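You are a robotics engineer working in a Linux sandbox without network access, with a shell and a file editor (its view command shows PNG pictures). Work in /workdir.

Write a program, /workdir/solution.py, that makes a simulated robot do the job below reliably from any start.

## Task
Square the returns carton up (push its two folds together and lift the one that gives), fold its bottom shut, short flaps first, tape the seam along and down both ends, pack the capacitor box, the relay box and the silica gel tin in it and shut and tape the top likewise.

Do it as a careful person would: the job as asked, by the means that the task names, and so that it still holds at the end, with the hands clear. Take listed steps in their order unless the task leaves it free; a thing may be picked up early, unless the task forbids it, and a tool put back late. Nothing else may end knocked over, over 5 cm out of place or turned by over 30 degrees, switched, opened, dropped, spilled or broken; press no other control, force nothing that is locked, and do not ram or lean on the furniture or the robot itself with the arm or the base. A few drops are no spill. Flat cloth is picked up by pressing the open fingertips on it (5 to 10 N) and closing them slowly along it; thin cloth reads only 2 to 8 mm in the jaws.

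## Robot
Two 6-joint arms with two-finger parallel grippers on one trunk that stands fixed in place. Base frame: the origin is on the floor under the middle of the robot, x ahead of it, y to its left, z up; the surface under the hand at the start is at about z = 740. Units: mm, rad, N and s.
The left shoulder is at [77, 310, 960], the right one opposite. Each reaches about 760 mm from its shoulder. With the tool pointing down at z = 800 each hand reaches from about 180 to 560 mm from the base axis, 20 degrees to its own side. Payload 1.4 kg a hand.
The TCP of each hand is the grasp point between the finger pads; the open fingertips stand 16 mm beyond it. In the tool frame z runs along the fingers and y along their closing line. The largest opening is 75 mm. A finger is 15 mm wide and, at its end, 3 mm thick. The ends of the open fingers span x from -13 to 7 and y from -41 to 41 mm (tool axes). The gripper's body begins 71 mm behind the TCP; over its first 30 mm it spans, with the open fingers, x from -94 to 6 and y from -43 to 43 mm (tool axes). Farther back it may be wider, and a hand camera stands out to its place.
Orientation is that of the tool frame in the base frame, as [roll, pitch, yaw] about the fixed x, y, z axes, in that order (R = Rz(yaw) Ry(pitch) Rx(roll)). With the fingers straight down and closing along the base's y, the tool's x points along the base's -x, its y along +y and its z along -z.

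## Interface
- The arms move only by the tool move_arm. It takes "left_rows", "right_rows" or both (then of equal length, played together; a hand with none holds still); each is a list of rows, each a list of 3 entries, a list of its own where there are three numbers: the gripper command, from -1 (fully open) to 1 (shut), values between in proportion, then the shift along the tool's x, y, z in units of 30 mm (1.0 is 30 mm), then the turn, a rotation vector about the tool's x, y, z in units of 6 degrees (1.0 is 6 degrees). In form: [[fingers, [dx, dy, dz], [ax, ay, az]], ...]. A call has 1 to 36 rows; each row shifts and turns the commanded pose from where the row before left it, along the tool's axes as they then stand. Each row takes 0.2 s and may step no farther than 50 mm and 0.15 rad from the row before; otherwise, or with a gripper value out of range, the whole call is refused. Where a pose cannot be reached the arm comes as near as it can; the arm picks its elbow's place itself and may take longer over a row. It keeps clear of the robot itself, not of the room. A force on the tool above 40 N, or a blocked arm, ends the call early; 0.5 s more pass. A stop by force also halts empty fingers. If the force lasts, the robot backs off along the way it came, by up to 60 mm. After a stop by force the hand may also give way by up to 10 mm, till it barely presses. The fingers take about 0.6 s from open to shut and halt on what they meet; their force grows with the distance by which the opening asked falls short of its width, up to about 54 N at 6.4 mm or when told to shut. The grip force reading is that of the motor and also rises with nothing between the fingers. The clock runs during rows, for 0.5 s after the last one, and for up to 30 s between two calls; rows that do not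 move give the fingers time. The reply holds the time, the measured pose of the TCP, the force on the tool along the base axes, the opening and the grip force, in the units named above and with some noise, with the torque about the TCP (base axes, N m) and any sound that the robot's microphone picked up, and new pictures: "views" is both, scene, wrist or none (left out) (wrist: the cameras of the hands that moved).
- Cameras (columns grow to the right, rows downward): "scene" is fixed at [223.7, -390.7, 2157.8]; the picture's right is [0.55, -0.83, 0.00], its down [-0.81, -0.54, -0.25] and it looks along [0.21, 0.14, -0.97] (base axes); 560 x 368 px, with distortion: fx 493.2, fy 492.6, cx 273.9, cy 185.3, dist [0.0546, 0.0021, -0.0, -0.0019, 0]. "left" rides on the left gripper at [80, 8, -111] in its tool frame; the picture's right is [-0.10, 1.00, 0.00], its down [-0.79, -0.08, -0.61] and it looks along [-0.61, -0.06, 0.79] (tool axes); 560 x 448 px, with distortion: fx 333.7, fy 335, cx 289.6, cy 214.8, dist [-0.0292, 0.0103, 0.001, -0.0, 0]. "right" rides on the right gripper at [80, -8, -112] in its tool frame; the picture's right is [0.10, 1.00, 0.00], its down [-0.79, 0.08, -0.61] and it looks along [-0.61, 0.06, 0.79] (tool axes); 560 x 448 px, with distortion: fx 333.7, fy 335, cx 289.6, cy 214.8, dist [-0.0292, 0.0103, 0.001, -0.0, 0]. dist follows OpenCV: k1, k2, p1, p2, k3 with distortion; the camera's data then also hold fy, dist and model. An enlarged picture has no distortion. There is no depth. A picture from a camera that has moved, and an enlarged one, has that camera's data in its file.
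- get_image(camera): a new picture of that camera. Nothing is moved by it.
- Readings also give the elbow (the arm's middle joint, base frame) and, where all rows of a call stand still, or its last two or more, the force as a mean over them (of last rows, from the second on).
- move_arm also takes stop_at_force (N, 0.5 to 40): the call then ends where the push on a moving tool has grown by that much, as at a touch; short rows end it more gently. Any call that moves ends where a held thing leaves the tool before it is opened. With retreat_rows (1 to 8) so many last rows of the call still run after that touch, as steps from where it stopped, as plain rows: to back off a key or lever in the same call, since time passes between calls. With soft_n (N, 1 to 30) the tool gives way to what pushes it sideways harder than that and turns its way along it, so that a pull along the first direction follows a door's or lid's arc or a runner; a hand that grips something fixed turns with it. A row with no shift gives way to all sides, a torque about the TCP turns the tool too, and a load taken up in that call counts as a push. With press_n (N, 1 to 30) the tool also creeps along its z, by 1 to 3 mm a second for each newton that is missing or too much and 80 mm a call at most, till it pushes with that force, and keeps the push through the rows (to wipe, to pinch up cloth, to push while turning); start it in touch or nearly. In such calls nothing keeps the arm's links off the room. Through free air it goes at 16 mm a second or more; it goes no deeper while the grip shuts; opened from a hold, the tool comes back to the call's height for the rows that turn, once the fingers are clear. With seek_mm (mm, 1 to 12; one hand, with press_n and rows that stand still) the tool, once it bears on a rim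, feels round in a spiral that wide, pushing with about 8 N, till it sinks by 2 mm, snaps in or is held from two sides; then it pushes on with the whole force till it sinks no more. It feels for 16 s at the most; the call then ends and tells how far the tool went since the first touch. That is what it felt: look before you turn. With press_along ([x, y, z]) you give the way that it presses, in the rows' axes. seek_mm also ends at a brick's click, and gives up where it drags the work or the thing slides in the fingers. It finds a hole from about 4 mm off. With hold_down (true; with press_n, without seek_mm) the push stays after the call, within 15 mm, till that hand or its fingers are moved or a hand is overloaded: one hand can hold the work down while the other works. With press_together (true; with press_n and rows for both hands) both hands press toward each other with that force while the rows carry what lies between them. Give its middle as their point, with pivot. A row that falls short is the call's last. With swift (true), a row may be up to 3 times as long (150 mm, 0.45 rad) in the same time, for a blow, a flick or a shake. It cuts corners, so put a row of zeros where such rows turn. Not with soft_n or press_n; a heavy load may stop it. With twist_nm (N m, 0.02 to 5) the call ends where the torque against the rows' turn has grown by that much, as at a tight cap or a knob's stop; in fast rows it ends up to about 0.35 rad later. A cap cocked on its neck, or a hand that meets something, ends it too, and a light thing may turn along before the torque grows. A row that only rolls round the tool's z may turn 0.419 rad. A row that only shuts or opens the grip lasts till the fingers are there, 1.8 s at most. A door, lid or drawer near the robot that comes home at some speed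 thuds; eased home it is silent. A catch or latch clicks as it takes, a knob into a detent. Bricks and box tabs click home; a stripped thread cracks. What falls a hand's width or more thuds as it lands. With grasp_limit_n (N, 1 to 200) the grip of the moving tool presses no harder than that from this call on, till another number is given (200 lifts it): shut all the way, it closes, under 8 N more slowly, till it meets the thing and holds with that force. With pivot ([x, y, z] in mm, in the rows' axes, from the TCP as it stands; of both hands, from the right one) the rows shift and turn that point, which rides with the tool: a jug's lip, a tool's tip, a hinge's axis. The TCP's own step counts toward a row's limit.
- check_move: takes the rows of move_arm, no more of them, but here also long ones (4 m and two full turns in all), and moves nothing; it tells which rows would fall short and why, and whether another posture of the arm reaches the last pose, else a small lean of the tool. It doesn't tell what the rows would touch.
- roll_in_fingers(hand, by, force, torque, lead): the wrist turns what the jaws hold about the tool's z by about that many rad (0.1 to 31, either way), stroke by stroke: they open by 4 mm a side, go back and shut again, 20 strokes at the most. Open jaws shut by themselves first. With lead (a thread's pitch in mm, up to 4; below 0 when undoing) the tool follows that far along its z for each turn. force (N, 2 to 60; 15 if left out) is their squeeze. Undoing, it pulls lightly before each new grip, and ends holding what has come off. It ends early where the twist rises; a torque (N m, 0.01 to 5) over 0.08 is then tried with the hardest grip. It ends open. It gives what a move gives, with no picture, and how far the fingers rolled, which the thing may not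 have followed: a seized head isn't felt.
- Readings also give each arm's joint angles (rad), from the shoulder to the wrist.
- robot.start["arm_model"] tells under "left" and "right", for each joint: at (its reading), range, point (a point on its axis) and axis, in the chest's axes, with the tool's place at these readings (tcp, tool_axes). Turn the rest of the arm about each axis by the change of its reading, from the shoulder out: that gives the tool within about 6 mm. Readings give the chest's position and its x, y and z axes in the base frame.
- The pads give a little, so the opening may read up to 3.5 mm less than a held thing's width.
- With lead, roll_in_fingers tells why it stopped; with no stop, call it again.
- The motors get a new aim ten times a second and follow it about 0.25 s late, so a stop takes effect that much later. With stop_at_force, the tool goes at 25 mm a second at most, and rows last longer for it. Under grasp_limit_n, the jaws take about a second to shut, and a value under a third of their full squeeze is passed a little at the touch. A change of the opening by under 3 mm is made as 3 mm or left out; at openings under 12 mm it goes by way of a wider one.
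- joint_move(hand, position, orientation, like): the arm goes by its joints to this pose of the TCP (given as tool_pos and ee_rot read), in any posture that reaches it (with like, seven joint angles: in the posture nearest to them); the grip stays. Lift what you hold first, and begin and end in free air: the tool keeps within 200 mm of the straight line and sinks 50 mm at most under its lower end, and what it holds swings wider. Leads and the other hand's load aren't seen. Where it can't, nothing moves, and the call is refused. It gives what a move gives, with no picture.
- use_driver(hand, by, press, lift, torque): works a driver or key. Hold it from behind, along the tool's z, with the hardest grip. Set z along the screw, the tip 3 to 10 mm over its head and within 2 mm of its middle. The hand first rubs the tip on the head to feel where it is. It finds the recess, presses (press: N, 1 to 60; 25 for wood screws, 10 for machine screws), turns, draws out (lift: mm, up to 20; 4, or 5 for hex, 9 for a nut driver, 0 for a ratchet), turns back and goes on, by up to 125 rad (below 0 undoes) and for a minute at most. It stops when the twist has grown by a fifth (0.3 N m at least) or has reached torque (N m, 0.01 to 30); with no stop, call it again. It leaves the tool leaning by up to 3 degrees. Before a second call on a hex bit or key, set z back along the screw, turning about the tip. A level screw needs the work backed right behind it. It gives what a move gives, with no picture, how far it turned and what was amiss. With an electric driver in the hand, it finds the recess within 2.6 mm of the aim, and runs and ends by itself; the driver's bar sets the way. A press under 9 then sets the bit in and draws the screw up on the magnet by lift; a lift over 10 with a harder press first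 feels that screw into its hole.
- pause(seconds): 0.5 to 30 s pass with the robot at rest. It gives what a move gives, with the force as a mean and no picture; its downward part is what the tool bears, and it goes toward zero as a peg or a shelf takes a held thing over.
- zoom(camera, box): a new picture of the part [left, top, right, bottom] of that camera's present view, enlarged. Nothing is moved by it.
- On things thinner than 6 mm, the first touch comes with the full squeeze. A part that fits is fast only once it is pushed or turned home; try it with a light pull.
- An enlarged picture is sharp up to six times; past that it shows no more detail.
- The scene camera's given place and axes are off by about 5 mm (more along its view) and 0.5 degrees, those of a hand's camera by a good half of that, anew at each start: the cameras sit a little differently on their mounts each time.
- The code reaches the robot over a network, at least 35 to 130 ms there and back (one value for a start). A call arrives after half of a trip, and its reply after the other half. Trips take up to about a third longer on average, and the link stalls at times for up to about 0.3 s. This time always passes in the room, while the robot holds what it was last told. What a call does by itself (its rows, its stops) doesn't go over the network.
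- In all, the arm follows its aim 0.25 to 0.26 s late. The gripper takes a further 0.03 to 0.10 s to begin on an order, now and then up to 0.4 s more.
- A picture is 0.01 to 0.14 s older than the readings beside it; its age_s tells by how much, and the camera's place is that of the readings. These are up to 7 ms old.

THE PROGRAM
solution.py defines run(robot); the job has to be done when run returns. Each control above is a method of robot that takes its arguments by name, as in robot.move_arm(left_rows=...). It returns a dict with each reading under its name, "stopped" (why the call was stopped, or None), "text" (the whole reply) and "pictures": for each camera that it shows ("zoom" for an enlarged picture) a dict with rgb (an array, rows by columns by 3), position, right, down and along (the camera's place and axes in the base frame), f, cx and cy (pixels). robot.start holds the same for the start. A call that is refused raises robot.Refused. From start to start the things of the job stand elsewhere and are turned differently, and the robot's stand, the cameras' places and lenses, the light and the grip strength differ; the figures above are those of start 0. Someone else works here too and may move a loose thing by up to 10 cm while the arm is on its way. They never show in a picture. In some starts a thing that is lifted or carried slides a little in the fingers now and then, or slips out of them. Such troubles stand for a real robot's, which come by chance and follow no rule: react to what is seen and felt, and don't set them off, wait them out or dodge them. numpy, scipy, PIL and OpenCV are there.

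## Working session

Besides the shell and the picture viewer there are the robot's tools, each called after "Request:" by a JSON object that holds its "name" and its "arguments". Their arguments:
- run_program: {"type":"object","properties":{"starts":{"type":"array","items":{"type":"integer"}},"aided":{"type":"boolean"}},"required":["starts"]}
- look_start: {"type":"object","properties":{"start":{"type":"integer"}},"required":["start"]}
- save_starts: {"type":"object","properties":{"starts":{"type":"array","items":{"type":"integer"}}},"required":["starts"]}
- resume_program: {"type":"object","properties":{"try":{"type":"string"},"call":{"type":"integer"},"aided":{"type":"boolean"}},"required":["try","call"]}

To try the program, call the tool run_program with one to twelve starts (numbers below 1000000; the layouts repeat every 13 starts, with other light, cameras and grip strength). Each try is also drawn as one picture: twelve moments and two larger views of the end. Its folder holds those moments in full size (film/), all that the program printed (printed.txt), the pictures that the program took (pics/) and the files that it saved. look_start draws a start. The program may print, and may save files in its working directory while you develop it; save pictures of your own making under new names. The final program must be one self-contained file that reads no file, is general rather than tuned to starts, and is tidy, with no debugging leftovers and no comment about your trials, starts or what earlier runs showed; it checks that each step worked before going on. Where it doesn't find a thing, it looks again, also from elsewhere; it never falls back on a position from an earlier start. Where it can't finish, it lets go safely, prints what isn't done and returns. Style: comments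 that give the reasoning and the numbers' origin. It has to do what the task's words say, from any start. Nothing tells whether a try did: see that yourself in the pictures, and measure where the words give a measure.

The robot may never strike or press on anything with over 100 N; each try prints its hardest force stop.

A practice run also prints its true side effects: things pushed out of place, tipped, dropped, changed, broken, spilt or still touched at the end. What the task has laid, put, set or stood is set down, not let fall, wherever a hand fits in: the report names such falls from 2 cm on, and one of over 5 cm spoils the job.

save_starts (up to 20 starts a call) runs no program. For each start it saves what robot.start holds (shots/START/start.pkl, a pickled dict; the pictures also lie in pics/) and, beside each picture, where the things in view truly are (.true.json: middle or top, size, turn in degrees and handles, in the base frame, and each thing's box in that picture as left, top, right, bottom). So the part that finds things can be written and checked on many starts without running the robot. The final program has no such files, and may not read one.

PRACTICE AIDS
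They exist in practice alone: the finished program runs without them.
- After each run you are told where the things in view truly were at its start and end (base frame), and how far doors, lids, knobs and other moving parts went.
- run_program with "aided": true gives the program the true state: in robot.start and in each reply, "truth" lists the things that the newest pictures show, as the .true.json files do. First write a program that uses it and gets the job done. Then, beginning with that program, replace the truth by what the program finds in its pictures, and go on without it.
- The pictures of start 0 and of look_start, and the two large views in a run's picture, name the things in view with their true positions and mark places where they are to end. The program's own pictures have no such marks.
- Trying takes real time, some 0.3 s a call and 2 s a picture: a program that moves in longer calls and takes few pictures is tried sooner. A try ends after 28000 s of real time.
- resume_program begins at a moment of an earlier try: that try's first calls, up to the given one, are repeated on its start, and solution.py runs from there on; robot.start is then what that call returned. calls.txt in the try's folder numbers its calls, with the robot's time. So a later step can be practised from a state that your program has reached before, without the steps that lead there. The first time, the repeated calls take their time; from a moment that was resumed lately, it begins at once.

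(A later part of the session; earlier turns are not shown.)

```bash
cd /workdir; cat src/d_pictures.py
```

```text
# ----------------------------------------------------------------------------- pictures
class View:
    """A picture, freed of distortion, with its camera."""

    def __init__(self, picture, cast=vec(0, 0, 0)):
        self.position = vec(*picture["position"])
        self.axes = np.c_[picture["right"], picture["down"], picture["along"]]
        self.K = vec([picture["f"], 0, picture["cx"]], [0, picture.get("fy", picture["f"]), picture["cy"]], [0, 0, 1])
        self.rgb = np.ascontiguousarray(picture["rgb"])
        if "dist" in picture:
            self.rgb = cv2.undistort(self.rgb, self.K, vec(*picture["dist"]))
        self.size, self.cast = vec(*self.rgb.shape[1::-1]), cast.astype(np.float32)
        self.hidden = np.zeros(self.rgb.shape[:2], bool)  # where the arms are in the way

    def pixels(self, points):
        p = (points - self.position) @ self.axes @ self.K.T
        return p[..., :2] / np.maximum(p[..., 2:], 1.0)

    def sees(self, points):
        p = self.pixels(points)
        column, row = np.moveaxis(np.clip(p, 0, self.size - 1).astype(int), -1, 0)
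        return ((p >= 0) & (p <= self.size - 1)).all(-1) & ~self.hidden[row, column]

    def on_level(self, pixels, z):
        """Where the rays through these pixels meet the level z."""
        rays = np.concatenate([pixels, np.ones_like(pixels[..., :1])], -1) @ np.linalg.inv(self.K).T @ self.axes.T
        return self.position + rays * (z - self.position[2]) / rays[..., 2:]

    def sample(self, image, points):
        p = self.pixels(points).astype(np.float32)
        return cv2.remap(image.astype(np.float32), p[..., 0], p[..., 1], cv2.INTER_LINEAR)

    def tones(self, blur=0.8):
        """log(red / green), log(blue / green), log(green). A colour cast only shifts these."""
        light = np.log(cv2.GaussianBlur(self.rgb.astype(np.float32), (0, 0), blur) + 4)
        return np.dstack([light[..., 0] - light[..., 1], light[..., 2] - light[..., 1], light[..., 1]]) - self.cast

    def drawn(self, solids, balls=((), ())):
        """Where convex solids (given by their corners) and balls lie in the picture."""
        mask = np.zeros(self.rgb.shape[:2], np.uint8)
        for points in solids:
            hull = cv2.convexHull(np.int32(np.clip(self.pixels(points), -9000, 9000) * 16))
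            cv2.fillConvexPoly(mask, hull, 1, shift=4)
        for centre, radius in zip(*balls):
            depth = (centre - self.position) @ self.axes[:, 2]
            if depth > 2 * radius:
                cv2.circle(mask, np.int32(self.pixels(centre)).tolist(), int(radius * self.K[0, 0] / depth), 1, -1)
        return mask


def grid(xs, ys, z=TABLE_Z):
    return np.stack(np.meshgrid(xs, ys, [z], indexing="ij"), -1)[:, :, 0]


def opened(mask, size):
    disc = cv2.getStructuringElement(cv2.MORPH_ELLIPSE, (size, size))
    return cv2.morphologyEx(mask.astype(np.uint8), cv2.MORPH_OPEN, disc) > 0


def blobs(mask, least):
    """The connected parts of a mask that have at least so many pixels, the largest first."""
    count, labels, stats, _ = cv2.connectedComponentsWithStats(mask.astype(np.uint8))
    areas = stats[:, cv2.CC_STAT_AREA]
    return [labels == i for i in np.argsort(-areas) if i and areas[i] >= least]


# The table as far as the arms work on it, in cells of 4 mm.
CELL = 4.0
MAP = grid(np.arange(140, 820, CELL), np.arange(-800, 500, CELL))
# The tones of the carton's board in a picture whose greys are neutral.
CARD_TONE = vec(0.17, -0.40, 0.0)


def colour_cast(view):
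    """What has to be taken from a camera's tones to make greys neutral. The carton is the only
    large tan thing on the table in front of the robot, so it serves as the reference."""
    places = grid(np.arange(200, 640, CELL), np.arange(-480, 150, CELL))
    tones = view.sample(view.tones(), places)[view.sees(places)]
    red, blue, light = tones.T
    card = (red - blue > 0.3) & (blue < -0.1) & (red > -0.15) & (red < 0.6) & (light > 4.4)
    if card.sum() < 500:
        raise Trouble("no carton in sight")
    for _ in range(3):
        card = (np.abs(tones - np.median(tones[card], 0)) < vec(0.1, 0.1, 0.4)).all(-1)
    return np.median(tones[card], 0) - CARD_TONE


def colours(view):
    """Masks of the tan board and of the orange tape."""
    red, blue, _ = np.moveaxis(view.tones(), -1, 0)
    scarlet = (red > 0.2) & (blue > -0.45 * red - 0.08)
    orange = (red > 0.15) & (blue < -0.68) & (red < -0.62 * blue)
    return (red > 0.01) & (blue < -0.2) & ~scarlet & ~orange, orange


def board_mask(view):
    """The carton's board, with any tape on it."""
    return np.logical_or(*colours(view))


def red_mask(view):
    """The gun's red in a hand's picture, where strong light bleaches it to a pale pink."""
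    red, blue, light = np.moveaxis(view.tones(), -1, 0)
    return (red > np.interp(light, (5.0, 5.4), (0.22, 0.05))) & (blue > -0.45 * red - 0.06)


def best_of(cost, steps, rounds=2):
    """The offsets, in the order of `steps`, that a simplex search finds to cost least."""
    best = np.zeros(len(steps))
    for scale in 0.3 ** np.arange(rounds):
        simplex = best + np.vstack([0 * best, scale * np.eye(len(steps))])
        best = minimize(lambda x: cost(x * steps), best, method="Nelder-Mead",
                        options=dict(initial_simplex=simplex, xatol=0.03, fatol=np.inf, maxfev=50 * len(steps))).x
    return best * steps


def fit_outline(view, mask, guess, steps):
    """Changes a thing's pose, by the named steps, until its outline covers a mask. Gives the
    thing and its misfit: the area where the two differ, as a share of its own."""
    votes = np.where(view.hidden, 0, np.where(mask, 1, -1)).astype(np.float32)

    def shape(by):
        return guess.moved(**dict(zip(steps, by)))

    def cost(by):
        return -cv2.sumElems(cv2.bitwise_and(votes, votes, mask=view.drawn(shape(by).outline())))[0]

    thing = shape(best_of(cost, vec(*steps.values())))
    inside = view.drawn(thing.outline()) > 0
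    near = cv2.dilate(inside.astype(np.uint8), np.ones((41, 41))) > 0
    wrong = (inside & (votes < 0)).sum() + (near & ~inside & (votes > 0)).sum()
    return thing, (wrong + 1) / ((inside & (votes > 0)).sum() + 1)


def card_patch(view, height):
    """The places, on a level so high above the table, of the largest patch of board."""
    patches = blobs(opened((view.sample(board_mask(view), MAP + height * Z) > 0.5) & (MAP[..., 0] < 760), 7), 800)
    if not patches:
        raise Trouble("the carton is not in sight")
    return MAP[patches[0]]


def guess_flat(view):
    (x, y), (width, length), angle = cv2.minAreaRect(card_patch(view, 10)[:, :2].astype(np.float32))
    return Carton(x, y, wrap(angle + 90 * (width > length), 180), pitch=0, skew=2)


def slot_side(view, flat):
    """The flat carton with its yaw the right way round. The slots between the upper flaps show
    as dark lines 35 mm from the middle, on the side of the short wall."""
    light = view.tones()[..., 2]

    def depth(carton):
        lines = carton.at(0, 0, 12) + grid(np.arange(-47, -23.0), np.r_[-125:-60:4, 60:125:4], 0) @ [carton.u, carton.v, Z]
        profile = np.median(view.sample(light, lines), 1)
        return np.median(profile) - profile.min()

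    return max(flat, flat.but(yaw=wrap(flat.yaw + 180)), key=depth)


def is_folded(view, carton, side):
    """Whether a flap is folded in: its lit face then ends in an edge, over the inside of the carton."""
    hinge, half, out, _ = carton.flap(side)
    inward = carton.flap(side, 0)[3]
    places = hinge + 85 * out[2] * Z + grid(np.arange(32.0, 110), np.arange(-50.0, 51, 5), 0) @ [inward, unit(half), Z]
    tones = view.sample(view.tones(), places)
    step = np.median(np.abs(tones[:-10] - tones[10:]).max(-1), 1)
    face = np.percentile(tones[:-10, :, 2], 30, 1) > -0.5
    print("      folded", side, step[::4].round(1), face[::4] * 1)
    return bool(((step > 0.25) & face).any())


def tape_along(view, places):
    """For each row of places, 120 mm across a seam, whether the 48 mm tape lies there. In light
    and in shade it is redder than the board, by 0.75 and more in log(red / blue)."""
    red, blue, _ = np.moveaxis(view.sample(view.tones(), places), -1, 0)
    board = np.median((red - blue)[:, np.r_[:25, -25:0]])
    print("      tape", round(board, 2), np.sort(red - blue, 1)[::10, -36].round(1))
    return (red - blue > board + 0.42).sum(1) > 35


def seam_taped(view, carton):
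    """For each millimetre along the middle of the carton's upper face, whether there is tape."""
    return tape_along(view, carton.at(0, 0, 106 + 83 * (carton.under == OPEN or carton.pitch < 90))
                      + grid(np.arange(-108.0, 108), np.arange(-60.0, 60), 0) @ carton.frame.T)


def pitch_of(view, carton):
    """Which way up the carton is once its bottom is taped; its outline is much the same each way.
    It shows the tape, a wall that is evenly lit, or its shaded inside."""
    if seam_taped(view, carton.but(pitch=-90)).mean() > 0.5:
        return -90
    face = carton.at(0, -30 * (carton.pitch == 0), 183) + grid(np.arange(-100.0, 101, 4), np.arange(-64.0, 65, 4), 0) @ carton.frame.T
    low, high = np.percentile(view.sample(view.tones()[..., 2], face), (8, 92))
    print("      face", round(low, 2), round(high, 2))
    return 0 if low > -0.35 and high - low < 0.25 else 90


def fingertip_error(view, p, R):
    """From where shut fingertips are seen to where the hand's pose puts them: one vector, or none."""
    read = p + R @ FINGERTIP
    places = read + grid(np.arange(-55.0, 55), np.arange(-55.0, 55), 0)
    red, blue, light = np.moveaxis(view.sample(view.tones(2), places), -1, 0)
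    # The fingers are a dark grey, tinted a little by the carton. An opening of 7 mm drops its slots.
    dark = blobs(opened((np.hypot(red, blue) < 0.3) & (light < -0.4), 7), 100)
    if not dark:
        return []
    # They form a wedge, and its point lies farthest along the line from the middle of its base.
    way = unit(read - view.on_level(view.pixels(p + R @ vec(-40, 0, -62)), read[2]))
    along = places[dark[0]] @ way
    end = places[dark[0]][along > along.max() - 4].mean(0) + way
    DEBUG(view, end, read)
    return [read - end]


def find_gun(view):
    """The gun, or None. Its hub is the thickest red thing, its handle the red next to that."""
    places = grid(np.arange(150, 760, CELL), np.arange(-860, -250, CELL), TABLE_Z + 50)
    red = opened((view.sample(red_mask(view), places) > 0.5) & view.sees(places), 3)
    red = cv2.morphologyEx(red.astype(np.uint8), cv2.MORPH_CLOSE, np.ones((3, 3))) > 0
    thickness = CELL * cv2.distanceTransform(red.astype(np.uint8), cv2.DIST_L2, 5)
    hub = places[np.unravel_index(thickness.argmax(), red.shape)]
    handle = red & (np.abs(np.linalg.norm(places - hub, axis=-1) - 130) < 75)
    if thickness.max() < 22 or handle.sum() < 50:
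        return None
    yaw = (np.arctan2(*(hub - places[handle].mean(0))[1::-1]) - np.arctan2(*(Gun.HUB - Gun.HANDLE)[1::-1])) / DEG
    guess = Gun(*(hub - turn(Z, yaw * DEG) @ Gun.HUB)[:2], wrap(yaw))
    gun, misfit = fit_outline(view, red_mask(view), guess, dict(x=5, y=5, yaw=4))
    return gun if misfit < 0.4 else None


def match_rim(view, guess, reach, cell, depth=0.0):
    """Looks for a good's top face within `reach` of a guess: an edge all round, with the right
    colour just inside. From near by, its distance can be told too, by steps of `depth`.
    Gives the best match and its score, from 0 to 1."""
    span = np.arange(-reach - 70, reach + 70, cell)
    places = guess.top + grid(span, span, 0)
    scale = view.K[0, 0] / np.linalg.norm(guess.top - view.position)
    tones = view.sample(view.tones(max(0.6, 0.5 * cell * scale)), places)
    seen = view.sees(places)
    red, blue, light = np.moveaxis(tones, -1, 0)
    grey = np.clip(1.8 - np.hypot(red, blue) / 0.16, 0, 1)
    # The white box is brighter than what is round it, unless that too is bleached (5.55 is full scale).
    usual = min(np.median(light[seen]) if seen.any() else 0, 5.1 - view.cast[2])
    colour = {"relay box": np.clip((blue - red - 0.12) / 0.2, 0, 1), "silica gel tin": grey,
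              "capacitor box": grey * np.clip((light - usual) / 0.3, 0, 1)}
    colour = (colour[guess.name] * seen).astype(np.float32)
    slopes = np.stack(np.gradient(tones, axis=(0, 1)), -1) * seen[..., None, None]
    tensor = np.einsum("ijca,ijcb->ijab", slopes, slopes)[..., [0, 0, 1], [0, 1, 1]].astype(np.float32)

    def edge(t, normals):
        nx, ny = normals[..., 0], normals[..., 1]
        across = t[..., 0] * nx * nx + 2 * t[..., 1] * nx * ny + t[..., 2] * ny * ny
        # Only slopes across the rim count, and strong ones no more than clear ones.
        return (across / (t[..., 0] + t[..., 2] + 0.03 ** 2)) ** 2

    def score(edges, inside):
        sides = edges.reshape(4, 8, *edges.shape[1:]).mean(1)
        return (0.7 * sides.mean(0) + 0.3 * sides.min(0)) * (0.25 + 0.75 * inside.mean(0))

    pad = int(70 / cell)

    def shifted(image, by):
        i, j = np.round(by[:2] / cell).astype(int) + pad
        return image[i:i + len(span) - 2 * pad, j:j + len(span) - 2 * pad]

    found = []
    for yaw in [0] if guess.round else range(0, 180, 5):
        points, normals = Good(guess.name, guess.top, yaw).rim()
        edges = {tuple(n): cv2.dilate(edge(tensor, n), np.ones((3, 3))) for n in np.unique(normals, axis=0)}
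        scores = score(np.array([shifted(edges[tuple(n)], p) for p, n in zip(points, normals)]),
                       np.array([shifted(colour, p - 3 * n) for p, n in zip(points, normals)]))
        i, j = np.unravel_index(scores.argmax(), scores.shape)
        found.append((scores[i, j], yaw, places[i + pad, j + pad]))
    _, yaw, top = max(found, key=lambda match: match[0])

    def at(image, points):
        on_level = view.position + (points - view.position) * (
            (guess.top[2] - view.position[2]) / (points[:, 2:] - view.position[2]))
        cells = ((on_level - places[0, 0]) / cell).astype(np.float32)
        return cv2.remap(image, cells[:, 1:2], cells[:, :1], cv2.INTER_LINEAR)[:, 0]

    def shape(by):
        # A top that is nearer to the camera than guessed looks larger.
        middle = top + vec(by[0], by[1], 0) + by[2] * unit(view.position - top)
        return Good(guess.name, middle, yaw + by[3])

    def cost(by):
        good = shape(by)
        points, normals = good.rim()
        return (by[2] / 150) ** 2 - score(edge(at(tensor, good.top + points), normals),
                                          at(colour, good.top + points - 3 * normals))

    by = best_of(cost, vec(cell, cell, depth, 3))
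    return shape(by), -cost(by)


class Table:
    """Where the table's mat is bare, and what stands up behind the work."""

    def __init__(self, view, carton):
        self.bare = np.ones(MAP.shape[:2], bool)  # until it is seen not to be
        self.edge = 0
        self.update(view, carton)
        # The near edge: the first row of the map that is mostly mat.
        counts = (self.bare & view.sees(MAP)).sum(1)
        self.edge = np.argmax(counts > 0.6 * np.percentile(counts, 80))
        # What reaches in from behind (the leaflet on its stand) may be as tall as that, 280 mm.
        self.tall = []
        for part in blobs(self.update(view, carton) & (MAP[..., 0] > 560) & (np.abs(MAP[..., 1] + 285) < 415), 300):
            if part[-3:].any():
                middle, size, angle = cv2.minAreaRect(MAP[part][:, :2].astype(np.float32))
                self.tall.append(box((*middle, TABLE_Z + 140), (*size, 280), turn(Z, angle * DEG)))

    def update(self, view, carton):
        """Takes in what a picture shows beside the carton. Gives the places that are taken."""
        red, blue, _ = np.moveaxis(view.sample(view.tones(1.5), MAP), -1, 0)
        behind = view.sample(view.drawn([carton.outline().reshape(-1, 3)]) | view.hidden, MAP) > 0
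        seen = view.sees(MAP) & ~(cv2.dilate(behind.astype(np.uint8), np.ones((7, 7))) > 0)
        self.bare[seen] = ((red < -0.07) & (blue < 0.03))[seen]
        taken = ~self.bare
        taken[:self.edge] = False
        taken = np.any([np.zeros_like(taken), *blobs(opened(taken, 6), 80)], 0)
        outside, inside = (cv2.distanceTransform(m.astype(np.uint8), cv2.DIST_L2, 5) for m in (~taken, taken))
        self.gaps = CELL * (outside - inside)
        return taken

    def gap(self, points):
        """The distance from these places to the nearest that was not bare (below 0 inside those)."""
        cells = np.round((points[..., :2] - MAP[0, 0, :2]) / CELL).astype(int)
        i, j = np.moveaxis(np.clip(cells, 0, np.array(self.gaps.shape) - 1), -1, 0)
        return self.gaps[i, j]
```

```bash
cd /workdir; cat src/e_eyes.py; cat dev/dbg.py
```

```text
class Eyes:
    """Takes pictures and finds the things in them."""

    def __init__(self, arms):
        self.arms = arms
        self.scene = View(arms.robot.start["pictures"]["scene"])
        self.cast = vec(0, 0, 0)
        self.shift = vec(0, 0, 0)  # from where the scene camera sees things to where the hands find them

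    def view(self, points=None):
        """The scene camera's picture: all of it, or enlarged round some points."""
        robot = self.arms.robot
        if points is None:
            picture = robot.get_image(camera="scene")["pictures"]["scene"]
        else:
            p = self.scene.pixels(points.reshape(-1, 3) - self.shift)
            low = np.clip(p.min(0), 0, self.scene.size - 50)
            high = np.clip(p.max(0), low + 50, self.scene.size)
            picture = robot.zoom(camera="scene", box=[int(n) for n in (*low, *high)])["pictures"]["zoom"]
        view = View(picture, self.cast)
        view.position += self.shift
        return self.without_arms(view, 8)

    def without_arms(self, view, margin):
        for hand in HANDS:
            centres, radii = self.arms.balls(hand, inverse(hand, *self.arms.pose(hand))[0])
            view.hidden |= view.drawn([], (centres, radii + margin)) > 0
        return view

    def around(self, centre, radius):
        return self.view(corners(centre, vec(radius, radius, 10), np.eye(3)))

    def about(self, carton, margin, others=()):
        """The carton with a margin round it. Its contents and other things, such as the gun's roll, are left out."""
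        view = self.view(carton.outline() + corners(0, vec(margin, margin, 0), np.eye(3))[:, None, None])
        view.hidden |= view.drawn([corners(*b) for b in others]) > view.drawn(carton.outline())
        if carton.under == SHUT:
            view.hidden |= view.drawn([corners(carton.middle - 15 * Z, vec(105, 70, 18), carton.frame)]) > 0
        return view

    def from_hand(self, hand):
        view = View(self.arms.robot.get_image(camera=hand)["pictures"][hand])
        view.hidden[320:] = True  # the gripper's rail
        return self.without_arms(view, 3)

    def peer(self, hand, target, normal, boxes, distance=150):
        """A hand's picture of a place on a surface, taken as squarely as the arm allows.
        The place comes to lie in the clear part of the picture, just beyond the fingertips."""
        arms, aim = self.arms, vec(-0.3 * distance, 0, distance)
        R = np.array([down(heading, lean, side) for heading in range(-120, 121, 15)
                      for lean in (-15, 0, 15, 30, 45) for side in (0, -20, 20)])
        p = target - R @ aim
        facing = -(R @ unit(aim - vec(80, 0, -111))) @ normal
        room = arms.room(hand, p, R, boxes, -1, arms.balls(OTHER[hand]))
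        effort = np.abs(inverse(hand, p, R)[0] - arms.joints(hand)).max(-1)
        best = np.argmax(np.minimum(3 * room, 60) + 40 * facing - 3 * effort)
        arms.travel({hand: (p[best], R[best])}, boxes, {hand: -1})
        return self.from_hand(hand)

    def sight(self, balls, points):
        """For each point, by how much the scene camera's line of sight to it clears the balls."""
        rays = points - self.scene.position
        rays /= np.linalg.norm(rays, axis=-1, keepdims=True)
        centres = balls[0] - self.scene.position
        aside = np.sqrt(np.maximum((centres ** 2).sum(-1)[..., None] - (centres @ rays.T) ** 2, 0))
        return (aside - balls[1][:, None]).min(-2)

    def make_way(self, points, boxes, hands=HANDS):
        """Parks those hands that hide any of the points, as near by as will do."""
        arms, goals, points = self.arms, {}, points.reshape(-1, 3)
        for hand in hands:
            if (self.sight(arms.balls(hand), points) < 25).any():
                parks = [(shoulder(hand) + turn(Z, bearing * DEG) @ vec(out, 0, up), down(bearing, lean))
                         for bearing in SIDE[hand] * vec(-15, 0, 20, 40, 60, 75)
                         for out, up, lean in ((260, 40, 0), (330, 90, 25))]
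                p, R = stack(parks)
                q = inverse(hand, p, R)[0]
                hides = (self.sight(arms.balls(hand, q), points) < 25).mean(-1)
                cramped = arms.room(hand, p, R, boxes) < 10
                goal = parks[np.argmin(1000 * cramped + 30 * hides + np.abs(q - arms.joints(hand)).max(-1))]
                if np.linalg.norm(goal[0] - arms.command[hand][0]) > 1:
                    goals[hand] = goal
        if goals:
            arms.travel(goals, boxes)

    def line_up(self, place, boxes):
        """The scene camera's given place is off, which shifts things on the table by up to 2 cm.
        Each hand shows it the fingertips over a clear place, and the difference is kept."""
        arms, errors = self.arms, []
        for hand in HANDS:
            ray = place + 60 * SIDE[hand] * Y - self.scene.position
            spot = self.scene.position + ray * (1 + 45 / ray[2])
            R = np.array([down(heading, lean, side) for heading in range(-90, 91, 30)
                          for lean in (-20, 0, 25, 45) for side in (-52, -38, 38, 52)])
            p = spot - R @ FINGERTIP
            centres, radii = arms.balls(hand, inverse(hand, p, R)[0], 1)
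            body = slice(2 * len(FINGER_BALLS), None)
            seen = self.sight((centres[:, body], radii[body]), spot[None])[:, 0]
            best = np.argmax(np.minimum(4 * arms.room(hand, p, R, boxes, 1), seen))
            self.make_way(place + grid(np.arange(-120, 121, 40), np.arange(-160, 161, 40), 0), boxes, [OTHER[hand]])
            arms.travel({hand: (p[best], R[best])}, boxes, {hand: 1})
            errors += fingertip_error(self.around(spot, 100), *arms.pose(hand))
        errors = [error for error in errors if np.linalg.norm(error) < 33]
        if errors:
            self.shift = self.shift + np.mean(errors, 0)
        return errors

    def carton(self, guesses, others, **steps):
        """The carton that fits best, from guesses at its state, with its misfit and the picture.
        Where it is not near the first guess, it is looked for all over the table."""
        steps = dict(x=6, y=6, yaw=3, **steps)
        view = self.about(guesses[0], 70, others)
        best = *fit_outline(view, board_mask(view), guesses[0], steps), view
        if best[1] > 0.18:
            view = self.view()
            x, y, _ = card_patch(view, guesses[0].middle[2] - TABLE_Z).mean(0)
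            fits = [fit_outline(view, board_mask(view), guess.but(x=x, y=y).moved(yaw=yaw), steps)
                    for guess in guesses for yaw in (0, -40, 40)]
            guess = min(fits, key=lambda fit: fit[1])[0]
            view = self.about(guess, 50, others)
            best = min(best, (*fit_outline(view, board_mask(view), guess, steps), view), key=lambda fit: fit[1])
        return best

    def flat(self):
        guess = guess_flat(self.view())
        view = self.about(guess, 30)
        flat, misfit = fit_outline(view, board_mask(view), guess, dict(x=5, y=5, yaw=2))
        return slot_side(view, flat), misfit

    def off_seam(self, carton, roller):
        """How far to the side of the seam the gun's roller is, by the band of tape that runs
        round it. The carton is found in the same picture, so the camera's own error drops out."""
        view = self.view(np.vstack([*carton.outline(), corners(roller, vec(60, 60, 0), np.eye(3))]))
        carton = fit_outline(view, board_mask(view), carton, dict(x=4, y=4, yaw=2))[0]
        middle = roller - carton.v * ((roller - carton.middle) @ carton.v)
        places = middle + grid(np.arange(-9.0, 4), np.arange(-65.0, 66), 0) @ carton.frame.T
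        band = np.convolve(view.sample(colours(view)[1], places).mean(0) - 0.3, np.ones(48), "same")
        DEBUG(view, roller, middle + (band.argmax() - 65.5) * carton.v)
        return band.argmax() - 65.5 if band.max() > 15 else (roller - middle) @ carton.v

    def tail(self, hand, carton, boxes):
        """How long a stretch of tape there is on the end wall next to this hand."""
        end = -SIDE[hand] * carton.u
        middle = carton.at(0, 0, carton.top()) + 124 * end
        view = self.peer(hand, middle - 40 * Z, end, boxes)
        taped = tape_along(view, middle + grid(np.arange(-15.0, 120), np.arange(-60.0, 60), 0) @ [-Z, carton.v, end])
        DEBUG(view, middle)
        return max((len(list(rows)) for tape, rows in itertools.groupby(taped) if tape), default=0)

    def good(self, view, name, others):
        """A good on the table. The best match in the whole picture is checked in an enlarged one;
        if it fails there, the next best is tried. None if none holds."""
        hidden, size = view.hidden.copy(), Good.SIZES[name]
        view.hidden |= view.drawn([corners(*b) for b in others]) > 0
        guess, found = Good(name, vec(490, 70, TABLE_Z + 6 + size[2]), 0), (None, 0.45)
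        for _ in range(3):
            rough = match_rim(view, guess, 330, 2.5)[0]
            found = max(found, match_rim(self.around(rough.top, 85), rough, 20, 1.0), key=lambda match: match[1])
            if found[1] > 0.6:
                break
            view.hidden |= view.drawn([corners(*rough.boxes()[0])]) > 0
        view.hidden = hidden
        return found[0]
# development harness: loads the parts of the program and adds logging
import sys,glob,pickle,os
for _f in sorted(glob.glob('/workdir/src/*.py')):
    exec(compile(open(_f).read(),_f,'exec'),globals())
np.set_printoptions(precision=1,suppress=True,linewidth=170)
from lib import project,ray as _ray,onz
_play=Arms.play
WORLD=[]
def _logged(s,paths,settle=1,**k):
    for h,v in paths.items():
        q,m=inverse(h,np.array([a for a,b in v]),np.array([b for a,b in v]))
        if m.min()<.02:print('WARN reach',h,round(m.min(),2),q[m.argmin()]/DEG)
        d=box_gaps(s.balls(h,q),FIXED+WORLD);d[:,[0,1,2,3,10,11,12,13]]=99
        if d.min()<0 and 'stop_at_force' not in k:print('WARN hits',h,round(d.min()),'ball',np.unravel_index(d.argmin(),d.shape)[1],'row',np.unravel_index(d.argmin(),d.shape)[0],'of',len(v))
    n=max(len(v) for v in paths.values())
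    B=[s.balls(h,np.array([inverse(h,*paths[h][min(i,len(paths[h])-1)])[0] if h in paths else s.joints(h) for i in range(n)])) for h in HANDS]
    if ball_gap(*B).min()<3:print('WARN arms',round(ball_gap(*B).min()))
    ok=_play(s,paths,settle,**k)
    ex=[l for l in s.reading['text'].split('\n') if l and not l.startswith(('clock','left_','right_','chest')) and 'allow a turn' not in l and 'as was asked' not in l and not re.fullmatch(r'stops so far: \d+.{0,25}',l)]
    if ex:print('   |',*[e[:170] for e in ex])
    pickle.dump((dict(s.command),dict(s.grip),{k:v for k,v in s.reading.items() if k not in('pictures','truth')}),open('log.pkl','ab'))
    return ok
Arms.play=_logged
def quiet(): sys.stdout=open('out.txt','w',buffering=1)
def resumed(robot,run):
    a=Arms(robot);f=open(glob.glob(f'/workdir/runs/{run:03d}_*' if isinstance(run,int) else f'/workdir/runs/{run}')[0]+'/log.pkl','rb')
    try:
        while True:
            x=pickle.load(f);c,r=x[0],x[-1];g=x[1] if len(x)==3 else {h:1 for h in HANDS}
            if r['clock']<=robot.start['clock']+.3:a.command,a.grip=c,g
    except EOFError:pass
    return a
def one(a,tag,hs=HANDS):
    o=f"{tag} t={a.reading['clock']:.0f}"
    for h in hs:
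        o+=f" | {h[0]} {np.round(a.point(h)).astype(int)} e={np.round(a.pose(h)[0]-a.command[h][0]).astype(int)} F={np.round(a.force(h)).astype(int)}"
        if .5<a.width(h)<74:o+=f" w={a.width(h)}"
    print(o)
def truth(a):
    t=a.robot.check_move(right_rows=[[a.grip['right'],[0,0,0],[0,0,0]]]).get('truth') or []
    return {x['name'].replace('returns carton','').strip() or 'carton':x for x in t}
def state(a,tag='',gun=False):
    t=truth(a);o=[]
    for n,x in sorted(t.items()):
        if 'now' in x:
            if abs(x['now'])>=2 and n!='back wall' and not(n=='right wall' and 'left wall' in t):o.append(''.join(w[0] for w in n.replace('back','k').split()).upper()+f"={x['now']:.0f}")
        elif n=='carton' or gun and 'gun' in n:o.append(f"{n[-3:]}={np.array(x['centre']).astype(int)} y{x['yaw']:.0f} t{x['tilt']}")
        elif 'tape' in n and 'gun' not in n:o.append(str(x))
    print('   S',tag,*o);return t
_n=[0]
def save(a,p,name):
    _n[0]+=1;f=f'v{_n[0]:02d}_{name}';cv2.imwrite(f+'.png',p['rgb'][:,:,::-1]);pickle.dump((p,{k:v for k,v in a.reading.items() if k!='pictures'}),open(f+'.pkl','wb'))
def look(a,pt,size=400,name='s'):
    if not hasattr(a,'sc'):a.sc=a.robot.start['pictures'].get('scene') or a.robot.get_image(camera='scene')['pictures']['scene']
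    c=a.sc;u=project(c,pt);w=size*c['f']/((pt-c['position'])@c['along'])/2;hh,ww=c['rgb'].shape[:2];w2=min(w*ww/hh,ww/2);w=min(w,hh/2)
    x=np.clip(u[0],w2,ww-w2);y=np.clip(u[1],w,hh-w)
    save(a,a.robot.zoom(camera='scene',box=[int(x-w2),int(y-w),int(x+w2),int(y+w)])['pictures']['zoom'],name)
def wrist(a,h,name='w'): save(a,a.robot.get_image(camera=h)['pictures'][h],name)
def sleeve(O,M,th=90,bot=(0,0,0,0),top=(0,0,0,0)):
    import geo
    return [b[:3] for b in geo.carton(O,M,th,bot,top)]
def variant():
    # the n-th try since dev/var was emptied
    if os.getcwd()=='/tmp/mock':return int(os.environ.get('V',0))
    for k in range(99):
        try:os.mkdir(f'/workdir/dev/var/{k}');print('variant',k,os.getcwd());return k
        except FileExistsError:pass
MOCK=os.getcwd()=='/tmp/mock'
```

```bash
cd /workdir; cat runs/073_start51/out.txt | cut -c1-200; cat dev/log.sh; cat dev/show.sh; cat dev/sum.py; cat dev/mock.py; cat dev/feas.py
```

```text
resumed /workdir/runs/071_start51/ck_1.pkl 27.1 27.0
END t=27
   T end cap[714 235 765]y-141t4 [ 482 -145  742] y0 t0 mid=[ 482. -230.] rel[562 145 766]y-66t0 sil[528  26 768]y131t13
  land:91 STOP t=34 | l [482 -71 754] e=[0 0 0] F=[ 1 -1  2]
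   land left 754
  run:7 t=36 | l [480 -68 749] e=[ 17 -19  22] F=[-3  1 21]
  land:91 STOP t=44 | r [ 438 -313  752] e=[0 0 0] F=[-3  0  2]
   land right 752
  run:11 t=46 | r [ 438 -312  751] e=[ 1 -1  4] F=[ 1 -1  8]
end
  run:12 t=48 | r [ 443 -313  751] e=[-14  -1   4] F=[-3 -1  4]
  run:12 t=50 | r [ 461 -313  751] e=[-15  -1   4] F=[-4  0  5]
  run:12 t=52 | r [ 479 -313  751] e=[-17  -1   5] F=[-4  0  6]
  run:12 t=54 | r [ 497 -314  750] e=[-19  -1   5] F=[-5  0  6]
  run:12 t=57 | r [ 494 -313  751] e=[ 6 -1  5] F=[ 4  0 12]
  run:12 t=60 | r [ 479 -314  752] e=[21 -2  5] F=[ 4  0 13]
  run:12 t=62 | r [ 459 -313  752] e=[20 -2  4] F=[ 6 -1 15]
   T  [ 490 -146  742] y2 t0 mid=[ 493. -231.]
  run:13 t=64 | r [ 438 -313  793] e=[ 0 -2 -2] F=[-1  1  0]
  land:91 STOP t=69 | r [ 440 -312  752] e=[0 0 0] F=[0 0 1]
   land right 752
  run:11 t=71 | r [ 439 -315  750] e=[ 3  9 10] F=[2 0 8]
back35
  run:12 t=73 | r [ 444 -314  750] e=[-12  10  11] F=[-3  2  5]
  run:12 t=76 | r [ 462 -316  750] e=[-13   9  12] F=[-5  1  6]
  run:12 t=78 | r [ 480 -316  749] e=[-15   9  12] F=[ 2 -3  8]
WARN reach right 0.02 [-13.2  77.2  38.4  73.1  29.4 -17.5]
  run:12 t=80 | r [ 504 -317  750] e=[-12   8  13] F=[-7  1  6]
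  run:12 t=83 | r [ 495 -317  750] e=[ 9  8 12] F=[ 6 -3 10]
  run:12 t=86 | r [ 466 -314  750] e=[ 9 10 11] F=[ 4 -2 10]
  run:12 t=88 | r [ 447 -313  750] e=[10 11 10] F=[ 5 -1 10]
   T  [ 492 -145  742] y2 t0 mid=[ 495. -230.]
  run:13 t=89 | r [ 439 -311  795] e=[1 0 0] F=[ 0  1 -1]
  land:91 STOP t=95 | r [ 437 -309  751] e=[0 0 0] F=[ 2 -2 -1]
   land right 751
  run:11 t=97 | r [ 437 -313  747] e=[ 4 11 16] F=[ 4 -2  8]
back55
  run:12 t=99 | r [ 444 -315  747] e=[-9 10 16] F=[-4  1  8]
  run:12 t=101 | r [ 483 -316  747] e=[ 9  9 17] F=[-11   3  16]
WARN reach right -0.11 [-18.6  94.8  14.   94.4  45.1 -32.5]
   | stopped in row 8 (right hand): the force on the tool passed its limit at 47 N (the readings are from after the stop); the commanded pose is now the measured one
  run:12 STOP t=104 | r [ 576 -315  779] e=[0 0 0] F=[-26  11  16]
WARN reach right -0.11 [-18.   94.7  14.   94.2  45.3 -30.6]
   | stopped in row 2 (right hand): the force on the tool passed its limit at 40 N (the readings are from after the stop); the commanded pose is now the measured one
  run:12 STOP t=104 | r [ 558 -307  760] e=[0 0 0] F=[-26  12   0]
WARN reach right -0.03 [-19.3  89.3  24.1  80.8  58.8 -28.4]
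   | stopped in row 4 (right hand): the force on the tool passed its limit at 40 N (the readings are from after the stop); the commanded pose is now the measured one
  run:12 STOP t=106 | r [ 552 -312  753] e=[0 0 0] F=[ 4 -1 -2]
WARN reach right -0.02 [-19.3  86.9  28.9  73.7  60.8 -25.9]
  run:12 t=112 | r [ 467 -315  747] e=[13  9 16] F=[1 1 6]
  run:12 t=114 | r [ 447 -314  747] e=[13 10 15] F=[ 5 -2  7]
   T  [ 466 -144  744] y6 t1 mid=[ 475. -228.]
  run:13 t=116 | r [ 444 -314  789] e=[ 6 -2 -5] F=[ 4 -2 -3]
#!/bin/bash
# log.sh RUNDIR-or-RUN FROM_REGEX N [exclude regex]
for d in /workdir/runs/$(printf %03d $1)_start${5:-*}; do echo "#### $(basename $d)"
sed -n "/$2/,\$p" $d/out.txt | grep -avE "${4:-^   fit}" | sed -E 's/ [A-Z]BF=90//g; s/ (cap|rel|sil)\[[^]]*\]y-?[0-9]+t[0-9]+//g; s/np.float64//g' | head -$3 | cut -c1-165; done
#!/bin/bash
# show.sh RUN 'egrep pattern' [width]
for d in /workdir/runs/$(printf %03d $1)_start*; do echo "#### $(basename $d)"; grep -aE "$2" $d/out.txt | cut -c1-${3:-170}; done
# sum.py RUN: one short block per start
import sys,glob,re
for d in sorted(glob.glob(f'/workdir/runs/{int(sys.argv[1]):03d}_start*'),key=lambda d:int(d.split('start')[1])):
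    n=int(d.split('start')[1])
    try:L=open(d+'/out.txt',errors='replace').read().split('\n')
    except OSError:L=open(d+'/printed.txt',errors='replace').read().split('\n')
    step='';o=[]
    for l in L:
        if l.startswith('== '):step=l.split()[1];last=l
        if l.startswith('Trying'):o.append(step+':'+l.split(': ',1)[1][:60])
        if l.startswith(('FAILED','GAVE','DONE','END','Not done','The carton')):o.append(l[:90])
        if 'taped' in l[:12]:o.append(l.strip().replace('np.float64','')[:30])
    m=[]
    for x in o:
        if m and m[-1][0]==x:m[-1][1]+=1
        else:m.append([x,1])
    print(f'{n} L{n%13}:',' | '.join(x+(f' x{k}' if k>1 else '') for x,k in m))
import sys,pickle,os,glob,importlib.util
sys.path.insert(0,'/workdir/dev')
import lib
from lib import *
class Mock:
    """kinematic stand-in: catches reach and collision warnings before a real try"""
    def __init__(s,start,run=None,clock=None):
        s.start=pickle.load(open(f'/workdir/shots/{start}/start.pkl','rb'))
        import json
        s.truth=json.load(open(f'/workdir/shots/{start}/pics/000_scene.true.json'))
        if isinstance(s.truth,dict):s.truth=s.truth['things']
        for t in s.truth:
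            if t['name'].endswith('left wall'):t['now']=10
        if run:
            f=open(glob.glob(f'/workdir/runs/{run:03d}_*')[0]+'/log.pkl','rb')
            try:
                while True:
                    r=pickle.load(f)[-1]
                    if r['clock']<=clock+.3:s.start.update(r)
            except EOFError:pass
        s.r={k:v for k,v in s.start.items() if k!='pictures'};s.r['text']='';s.r['stopped']=None
    def move_arm(s,**k):
        r=dict(s.r);r['stopped']='force' if 'stop_at_force' in k else None
        for h in H:
            p=A(*r[h+'_tool_pos']);R=Ro.from_euler('xyz',r[h+'_ee_rot']).as_matrix()
            rows=k.get(h+'_rows',[])
            if 'stop_at_force' in k:rows=rows[:len(rows)//2]
            for g,d,a in rows:
                assert np.linalg.norm(d)*30<=50 and np.linalg.norm(a)*6*D<=.15,(d,a)
                p=p+R@A(*d)*30;R=R@Ro.from_rotvec(A(*a)*6*D).as_matrix()
            if rows:r[h+'_grip_width']=max(37.5*(1-g),float(os.environ.get('W',3)))
            r[h+'_tool_pos']=p;r[h+'_ee_rot']=Ro.from_matrix(R).as_euler('xyz')
        r['clock']+=.5+.2*max(len(k.get(h+'_rows',[])) for h in H);s.r=r;return r
    def check_move(s,**k):return {'truth':s.truth,'text':''}
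    def pause(s,**k):return s.r
    def get_image(s,camera):return {'pictures':{camera:s.start['pictures'][camera]}}
    def zoom(s,camera,box):return {'pictures':{'zoom':s.start['pictures'][camera]}}
    def joint_move(s,hand,position,orientation,**k):
        s.r=dict(s.r);s.r[hand+'_tool_pos']=position;s.r[hand+'_ee_rot']=orientation;return s.r
if __name__=='__main__':
    os.makedirs('/tmp/mock',exist_ok=True);os.chdir('/tmp/mock')
    sp=importlib.util.spec_from_file_location('sol','/workdir/solution.py');m=importlib.util.module_from_spec(sp);sp.loader.exec_module(m)
    a=sys.argv[1:]
    try:m.run(Mock(int(a[0]),*([int(a[1]),float(a[2])] if len(a)>1 else [])))
    finally:
        sys.stdout=sys.__stdout__;L=open('out.txt').read().split('\n');last=''
        for l in L:
            if l.startswith(('WARN','COLL','!')):print(l.replace('np.float64','')[:120],'  after',last[:20])
            elif not l.startswith('   S'):last=l
        print('mock end',L[-3][:30] if len(L)>2 else '')
import sys,pickle
sys.path.insert(0,'/workdir/dev')
from dbg import *
a=pickle.load(open('/workdir/runs/071_start39/ck_4.pkl','rb'))[0].arms
XS=range(330,511,30);YS=range(-290,-109,30)
def show(fs,yaw,**k):
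    print(f'yaw {yaw}  rows x={list(XS)} cols y={list(YS)}');print('    '+''.join(f'{n:<31}' for n in fs))
    for x in XS:print(x,' |'.join(''.join(f'{np.clip(f(Carton(x,y,yaw,**k)),-99,99):4.0f}' for y in YS) for f in fs.values()))
def longf(side):
    s=1 if side==FAR else -1;grip=(103*s,-74*s,-s)
    def f(c):
        c=c.bent(LEFT,88).bent(RIGHT,88)
        return min(a.least_room('left',[c.bent(side,g).pinch(side,*grip,back=b)],c.bent(side,g).boxes(side),0) for g,b in((0,52),(0,0),(40,0),(60,0),(78,0)))
    return f
def astride(c):return a.least_room('left',[tip("left",down(c.yaw-90,44),c.at(-35,0,c.top()+h),-f*Z) for h,f in((85,0),(2,25))],[],-1)
def beside(c):return a.least_room('left',[tip("left",down(c.yaw-90,38,-30),c.at(-75,66,c.top()+h),-f*Z) for h,f in((60,0),(0,17))],[],1)
def roller(c):
    r=TAPING.in_tool(Gun.ROLLER);top=c.at(0,0,c.top())
    P=[place('right',c.frame@turn(Y,-s*DEG)@np.c_[-Z,X,-Y]@TAPING.axes,r,top+c.frame@vec(u,0,h)) for u,h,s in((172,-64,-8),(136,-64,-8),(126,20,-3),(25,12,8),(-112,12,52),(-136,-66,52),(-215,-25,32),(-205,50,22))]
    return a.least_room('right',P,[],1)
if __name__=='__main__':
    for yaw in (11,25):show(dict(far=longf(FAR),near=longf(NEAR)),yaw)
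    for yaw in (39,):
        show(dict(astride=astride,beside=beside,rollerB=roller,rollerT=lambda c:roller(c.but(under=SHUT))),yaw,flaps=SHUT)
```

```bash
cd /workdir; dev/log.sh 071 '== 7' 80 'xxxx' 44
```

```text
#### 057_start44sed: can't read /workdir/runs/057_start44/out.txt: No such file or directory
```

```bash
cd /workdir; sed -i 's/printf %03d $1/printf %03d $((10#$1))/' dev/log.sh dev/show.sh; dev/log.sh 71 '== 2' 40 '^   fit' 51; dev/log.sh 72 'resumed' 50 '^   fit' 51
```

```text
#### 071_start51
== 2 stand it up call=37 t=76 real=131 cpu=7
   grip right (0, -15, 1) 24.54693702860081 [ 455. -185.  876.]
  take_flaps:102 t=86 | r [ 386 -188  899] e=[ 2  3 -2] F=[-1  0  0] w=56.4
  take_flaps:103 t=88 | r [ 386 -190  904] e=[2 1 3] F=[-1 -2  3] w=3.1
  stand_up:179 t=94 | r [ 518 -199  982] e=[4 5 2] F=[3 1 4] w=2.7
   T  KBF=14 [ 362 -193  881] y12 t86 mid=[ 448. -201.] FTF=6 LW=72
  leave_flaps:112 t=95 | r [ 516 -201  980] e=[2 3 0] F=[0 0 1] w=29.9
  leave_flaps:113 t=97 | r [ 493 -192 1029] e=[ 2  2 -2] F=[-1  0 -1] w=29.9
  look t=102 C(431,-194,y16,p90,s70)
   T  [ 342 -193  876] y16 t90 mid=[ 429. -195.] LW=72
== 3 square it up call=48 t=102 real=171 cpu=9
   grip (2, 30, -60, -1, 12) 7.271387689540234
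   grip (0, 85, 0, -1, -13) 21.899754197793044
  take_flaps:102 t=112 | l [ 514 -184  987] e=[0 1 1] F=[-3  3 -1] w=56.8 | r [ 370 -267  975] e=[-1  0  0] F=[-1  0  2] w=55.8
  take_flaps:103 t=114 | l [ 513 -185  985] e=[-2  0  0] F=[ 2 -3  2] w=2.7 | r [ 370 -267  974] e=[-1  0 -2] F=[ 0  0 -1] w=2.7
  twist:136 t=117 | l [ 511 -112  993] e=[-3 -3  2] F=[ 2 -4  2] w=2.7 | r [ 413 -329  980] e=[ 0 -2 -1] F=[-1  2 -4] w=2.7
   T  KBF=8 [ 401 -246  882] y14 t88 mid=[ 460. -183.] FBF=-6 LW=123
  twist:138 t=132 | l [ 536 -157  991] e=[-2 -3  5] F=[0 0 3] w=2.7 | r [ 389 -282  976] e=[ 0 -1  0] F=[ 2 -1  3] w=2.7
   T  KBF=8 [ 379 -205  878] y13 t88 mid=[ 464. -185.] FBF=-6 LW=90
  leave_flaps:112 t=134 | l [ 537 -156  989] e=[-1 -2  4] F=[0 0 0] w=29.6 | r [ 389 -282  975] e=[ 1  0 -1] F=[0 0 0] w=29.6
  leave_flaps:113 t=135 | l [ 521 -105 1012] e=[-2  1 -2] F=[ 2 -2  0] w=29.6 | r [ 377 -283 1031] e=[ 1  1 -1] F=[-1 -1  0] w=29.6
  look t=140 C(460,-183,y14,p90,s91)
   T  [ 373 -204  876] y14 t90 mid=[ 458. -186.] LW=88
== 4 fold the bottom's short flaps call=62 t=140 real=244 cpu=11
   grip (90, 20, 30) 7.779784303171262
   grip (90, 20, 40) 2.0816059709650947
  fold_short_flaps:218 t=155 | l [ 447 -121  891] e=[ 2 -2  3] F=[ 1 -3  3] | r [ 485 -240  902] e=[10  7 14] F=[-2 -4 12]
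   T  KBF=-5 [ 407 -121  863] y51 t68 mid=[ 468. -181.] FBF=-26 FTF=-50 LBF=11 LW=5 RBF=5
  fold_short_flaps:220 t=179 | l [ 439 -107  974] e=[-3  3 -4] F=[ 0  0 -2] | r [ 476 -256  976] e=[ 0  1 -2] F=[-1  1 -1]
   T  [ 378 -136  926] y57 t69 mid=[ 460. -158.] FBF=-15 FTF=-28 LBF=10 LW=18 RBF=4
  look t=184 C(467,-142,y-87,p90,s137)
   T  [ 375 -140  872] y56 t87 mid=[ 461. -137.] FBF=-12 FTF=-28 LBF=7 LW=35
      folded 3 [0.1 0.1 0.1 0.1 0.1 0.1 0.1 0.1 0.  0.1 0.  0.1 0.  0.  0.  0.  0. ] [0 0 0 0 0 0 0 0 0 0 0 0 0 0 0 0 0]
Trying to fold the bottom's short flaps: a short flap stands open.
  back_off:29 t=189 | l [ 388  213 1037] e=[0 0 0] F=[1 0 0]
  back_off:29 t=190 | r [ 262 -468  982] e=[0 0 0] F=[ 1 -1  1]
  look t=190 C(467,-142,y-86,p90,s137)
   T  [ 375 -140  872] y56 t87 mid=[ 461. -137.] FBF=-12 FTF=-28 LBF=7 LW=35
  shove C(455,-185,y11,p90,s137) -> C(461,-165,y-34,p90,s137) [(array([ 93., -89., 151.]), array([ 0.4,  0.7, -0.5])), (array([ 93.,  89., 151.]), array([-0.4, -0.3,
  slide:164 t=204 | l [366 -69 901] e=[-1 -1  2] F=[-2  2  0] | r [ 377 -215  898] e=[ 2 -3  2] F=[-1  0  0]
#### 072_start51
resumed /workdir/runs/071_start51/ck_4.pkl 140.9 140.1
== 4 fold the bottom's short flaps call=62 t=140 real=0 cpu=1
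   grip (90, 20, 30) 7.779784303171262
   grip (90, 20, 40) 2.0816059709650947
  split:8 t=149 | l [431 -60 992] e=[0 1 3] F=[-2  3  0] | r [ 490 -306  989] e=[ 2 -1  0] F=[ 2 -2  2]
   T  [ 373 -198  876] y15 t90 mid=[ 458. -182.] LW=86
   snap v017_scene
  split:8 t=151 | l [433 -69 991] e=[-1  4  3] F=[-2  4  1] | r [ 489 -297  988] e=[ 3 -3  0] F=[ 1 -3  0]
   T  [ 373 -197  876] y15 t90 mid=[ 458. -181.] LBF=10 LW=86 RBF=9
  split:8 t=152 | l [435 -75 988] e=[-1  7  1] F=[-2  5  0] | r [ 487 -290  985] e=[ 4 -6 -1] F=[ 1 -4  1]
   T  [ 394 -190  876] y25 t90 mid=[ 480. -175.] LBF=14 LW=74 RBF=11
   snap v018_scene
  split:8 t=153 | l [438 -85 986] e=[-1  7  4] F=[-4  6  4] | r [ 487 -280  982] e=[ 6 -6  0] F=[ 2 -4  3]
   T  [ 407 -183  876] y34 t90 mid=[ 493. -176.] FBF=-6 LBF=15 LW=60 RBF=9
  split:8 t=155 | l [441 -94 981] e=[0 8 5] F=[-4  7  5] | r [ 489 -274  977] e=[10 -9  1] F=[ 3 -6  4]
   T  [ 407 -178  876] y36 t90 mid=[ 493. -178.] FBF=-10 LBF=18 LW=53 RBF=8
   snap v019_scene
  split:8 t=156 | l [ 443 -102  975] e=[0 8 6] F=[-5  6  5] | r [ 488 -268  969] e=[ 10 -11   1] F=[ 1 -5  2]
   T  [ 404 -173  876] y38 t90 mid=[ 490. -181.] FBF=-14 LBF=21 LW=46 RBF=8
  split:8 t=157 | l [ 446 -110  966] e=[1 7 6] F=[-2  5  5] | r [ 487 -262  960] e=[ 11 -12   0] F=[ 1 -5  1]
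   T  KBF=-4 [ 402 -166  876] y40 t90 mid=[ 486. -185.] FBF=-17 LBF=22 LW=37 RBF=7
   snap v020_scene
  split:8 t=159 | l [ 448 -118  956] e=[2 5 5] F=[-2  4  2] | r [ 484 -253  951] e=[ 9 -9  0] F=[ 3 -6  5]
   T  [ 393 -158  876] y43 t88 mid=[ 473. -188.] FBF=-17 LBF=20 LW=26 RBF=5
  split:8 t=160 | l [ 450 -125  947] e=[3 1 6] F=[-1  3  5] | r [ 482 -249  943] e=[ 9 -8  3] F=[ 2 -6  8]
   T  [ 391 -154  876] y45 t88 mid=[ 469. -188.] FBF=-20 LBF=21 LW=21 RBF=5
FAILED fold the bottom's short flaps KeyError()
Traceback (most recent call last):
  File "/workdir/src/j_job.py", line 64, in attempt
    step()
    ~~~~^^
  File "/workdir/src/g_folding.py", line 218, in fold_short_flaps
    self.expect(arms.move(*[poses(angle) for angle in np.linspace(0, farthest, 14)], step=7), "a short flap is blocked")
                ~~~~~~~~~^^^^^^^^^^^^^^^^^^^^^^^^^^^^^^^^^^^^^^^^^^^^^^^^^^^^^^^^^^^^^^^^^^^
  File "solution.py", line 10, in split
    raise KeyError
KeyError
GAVE UP fold the bottom's short flaps
END t=160
   T end [ 391 -154  876] y45 t88 mid=[ 469. -188.] FBF=-20 LBF=21 LW=21 RBF=5
```

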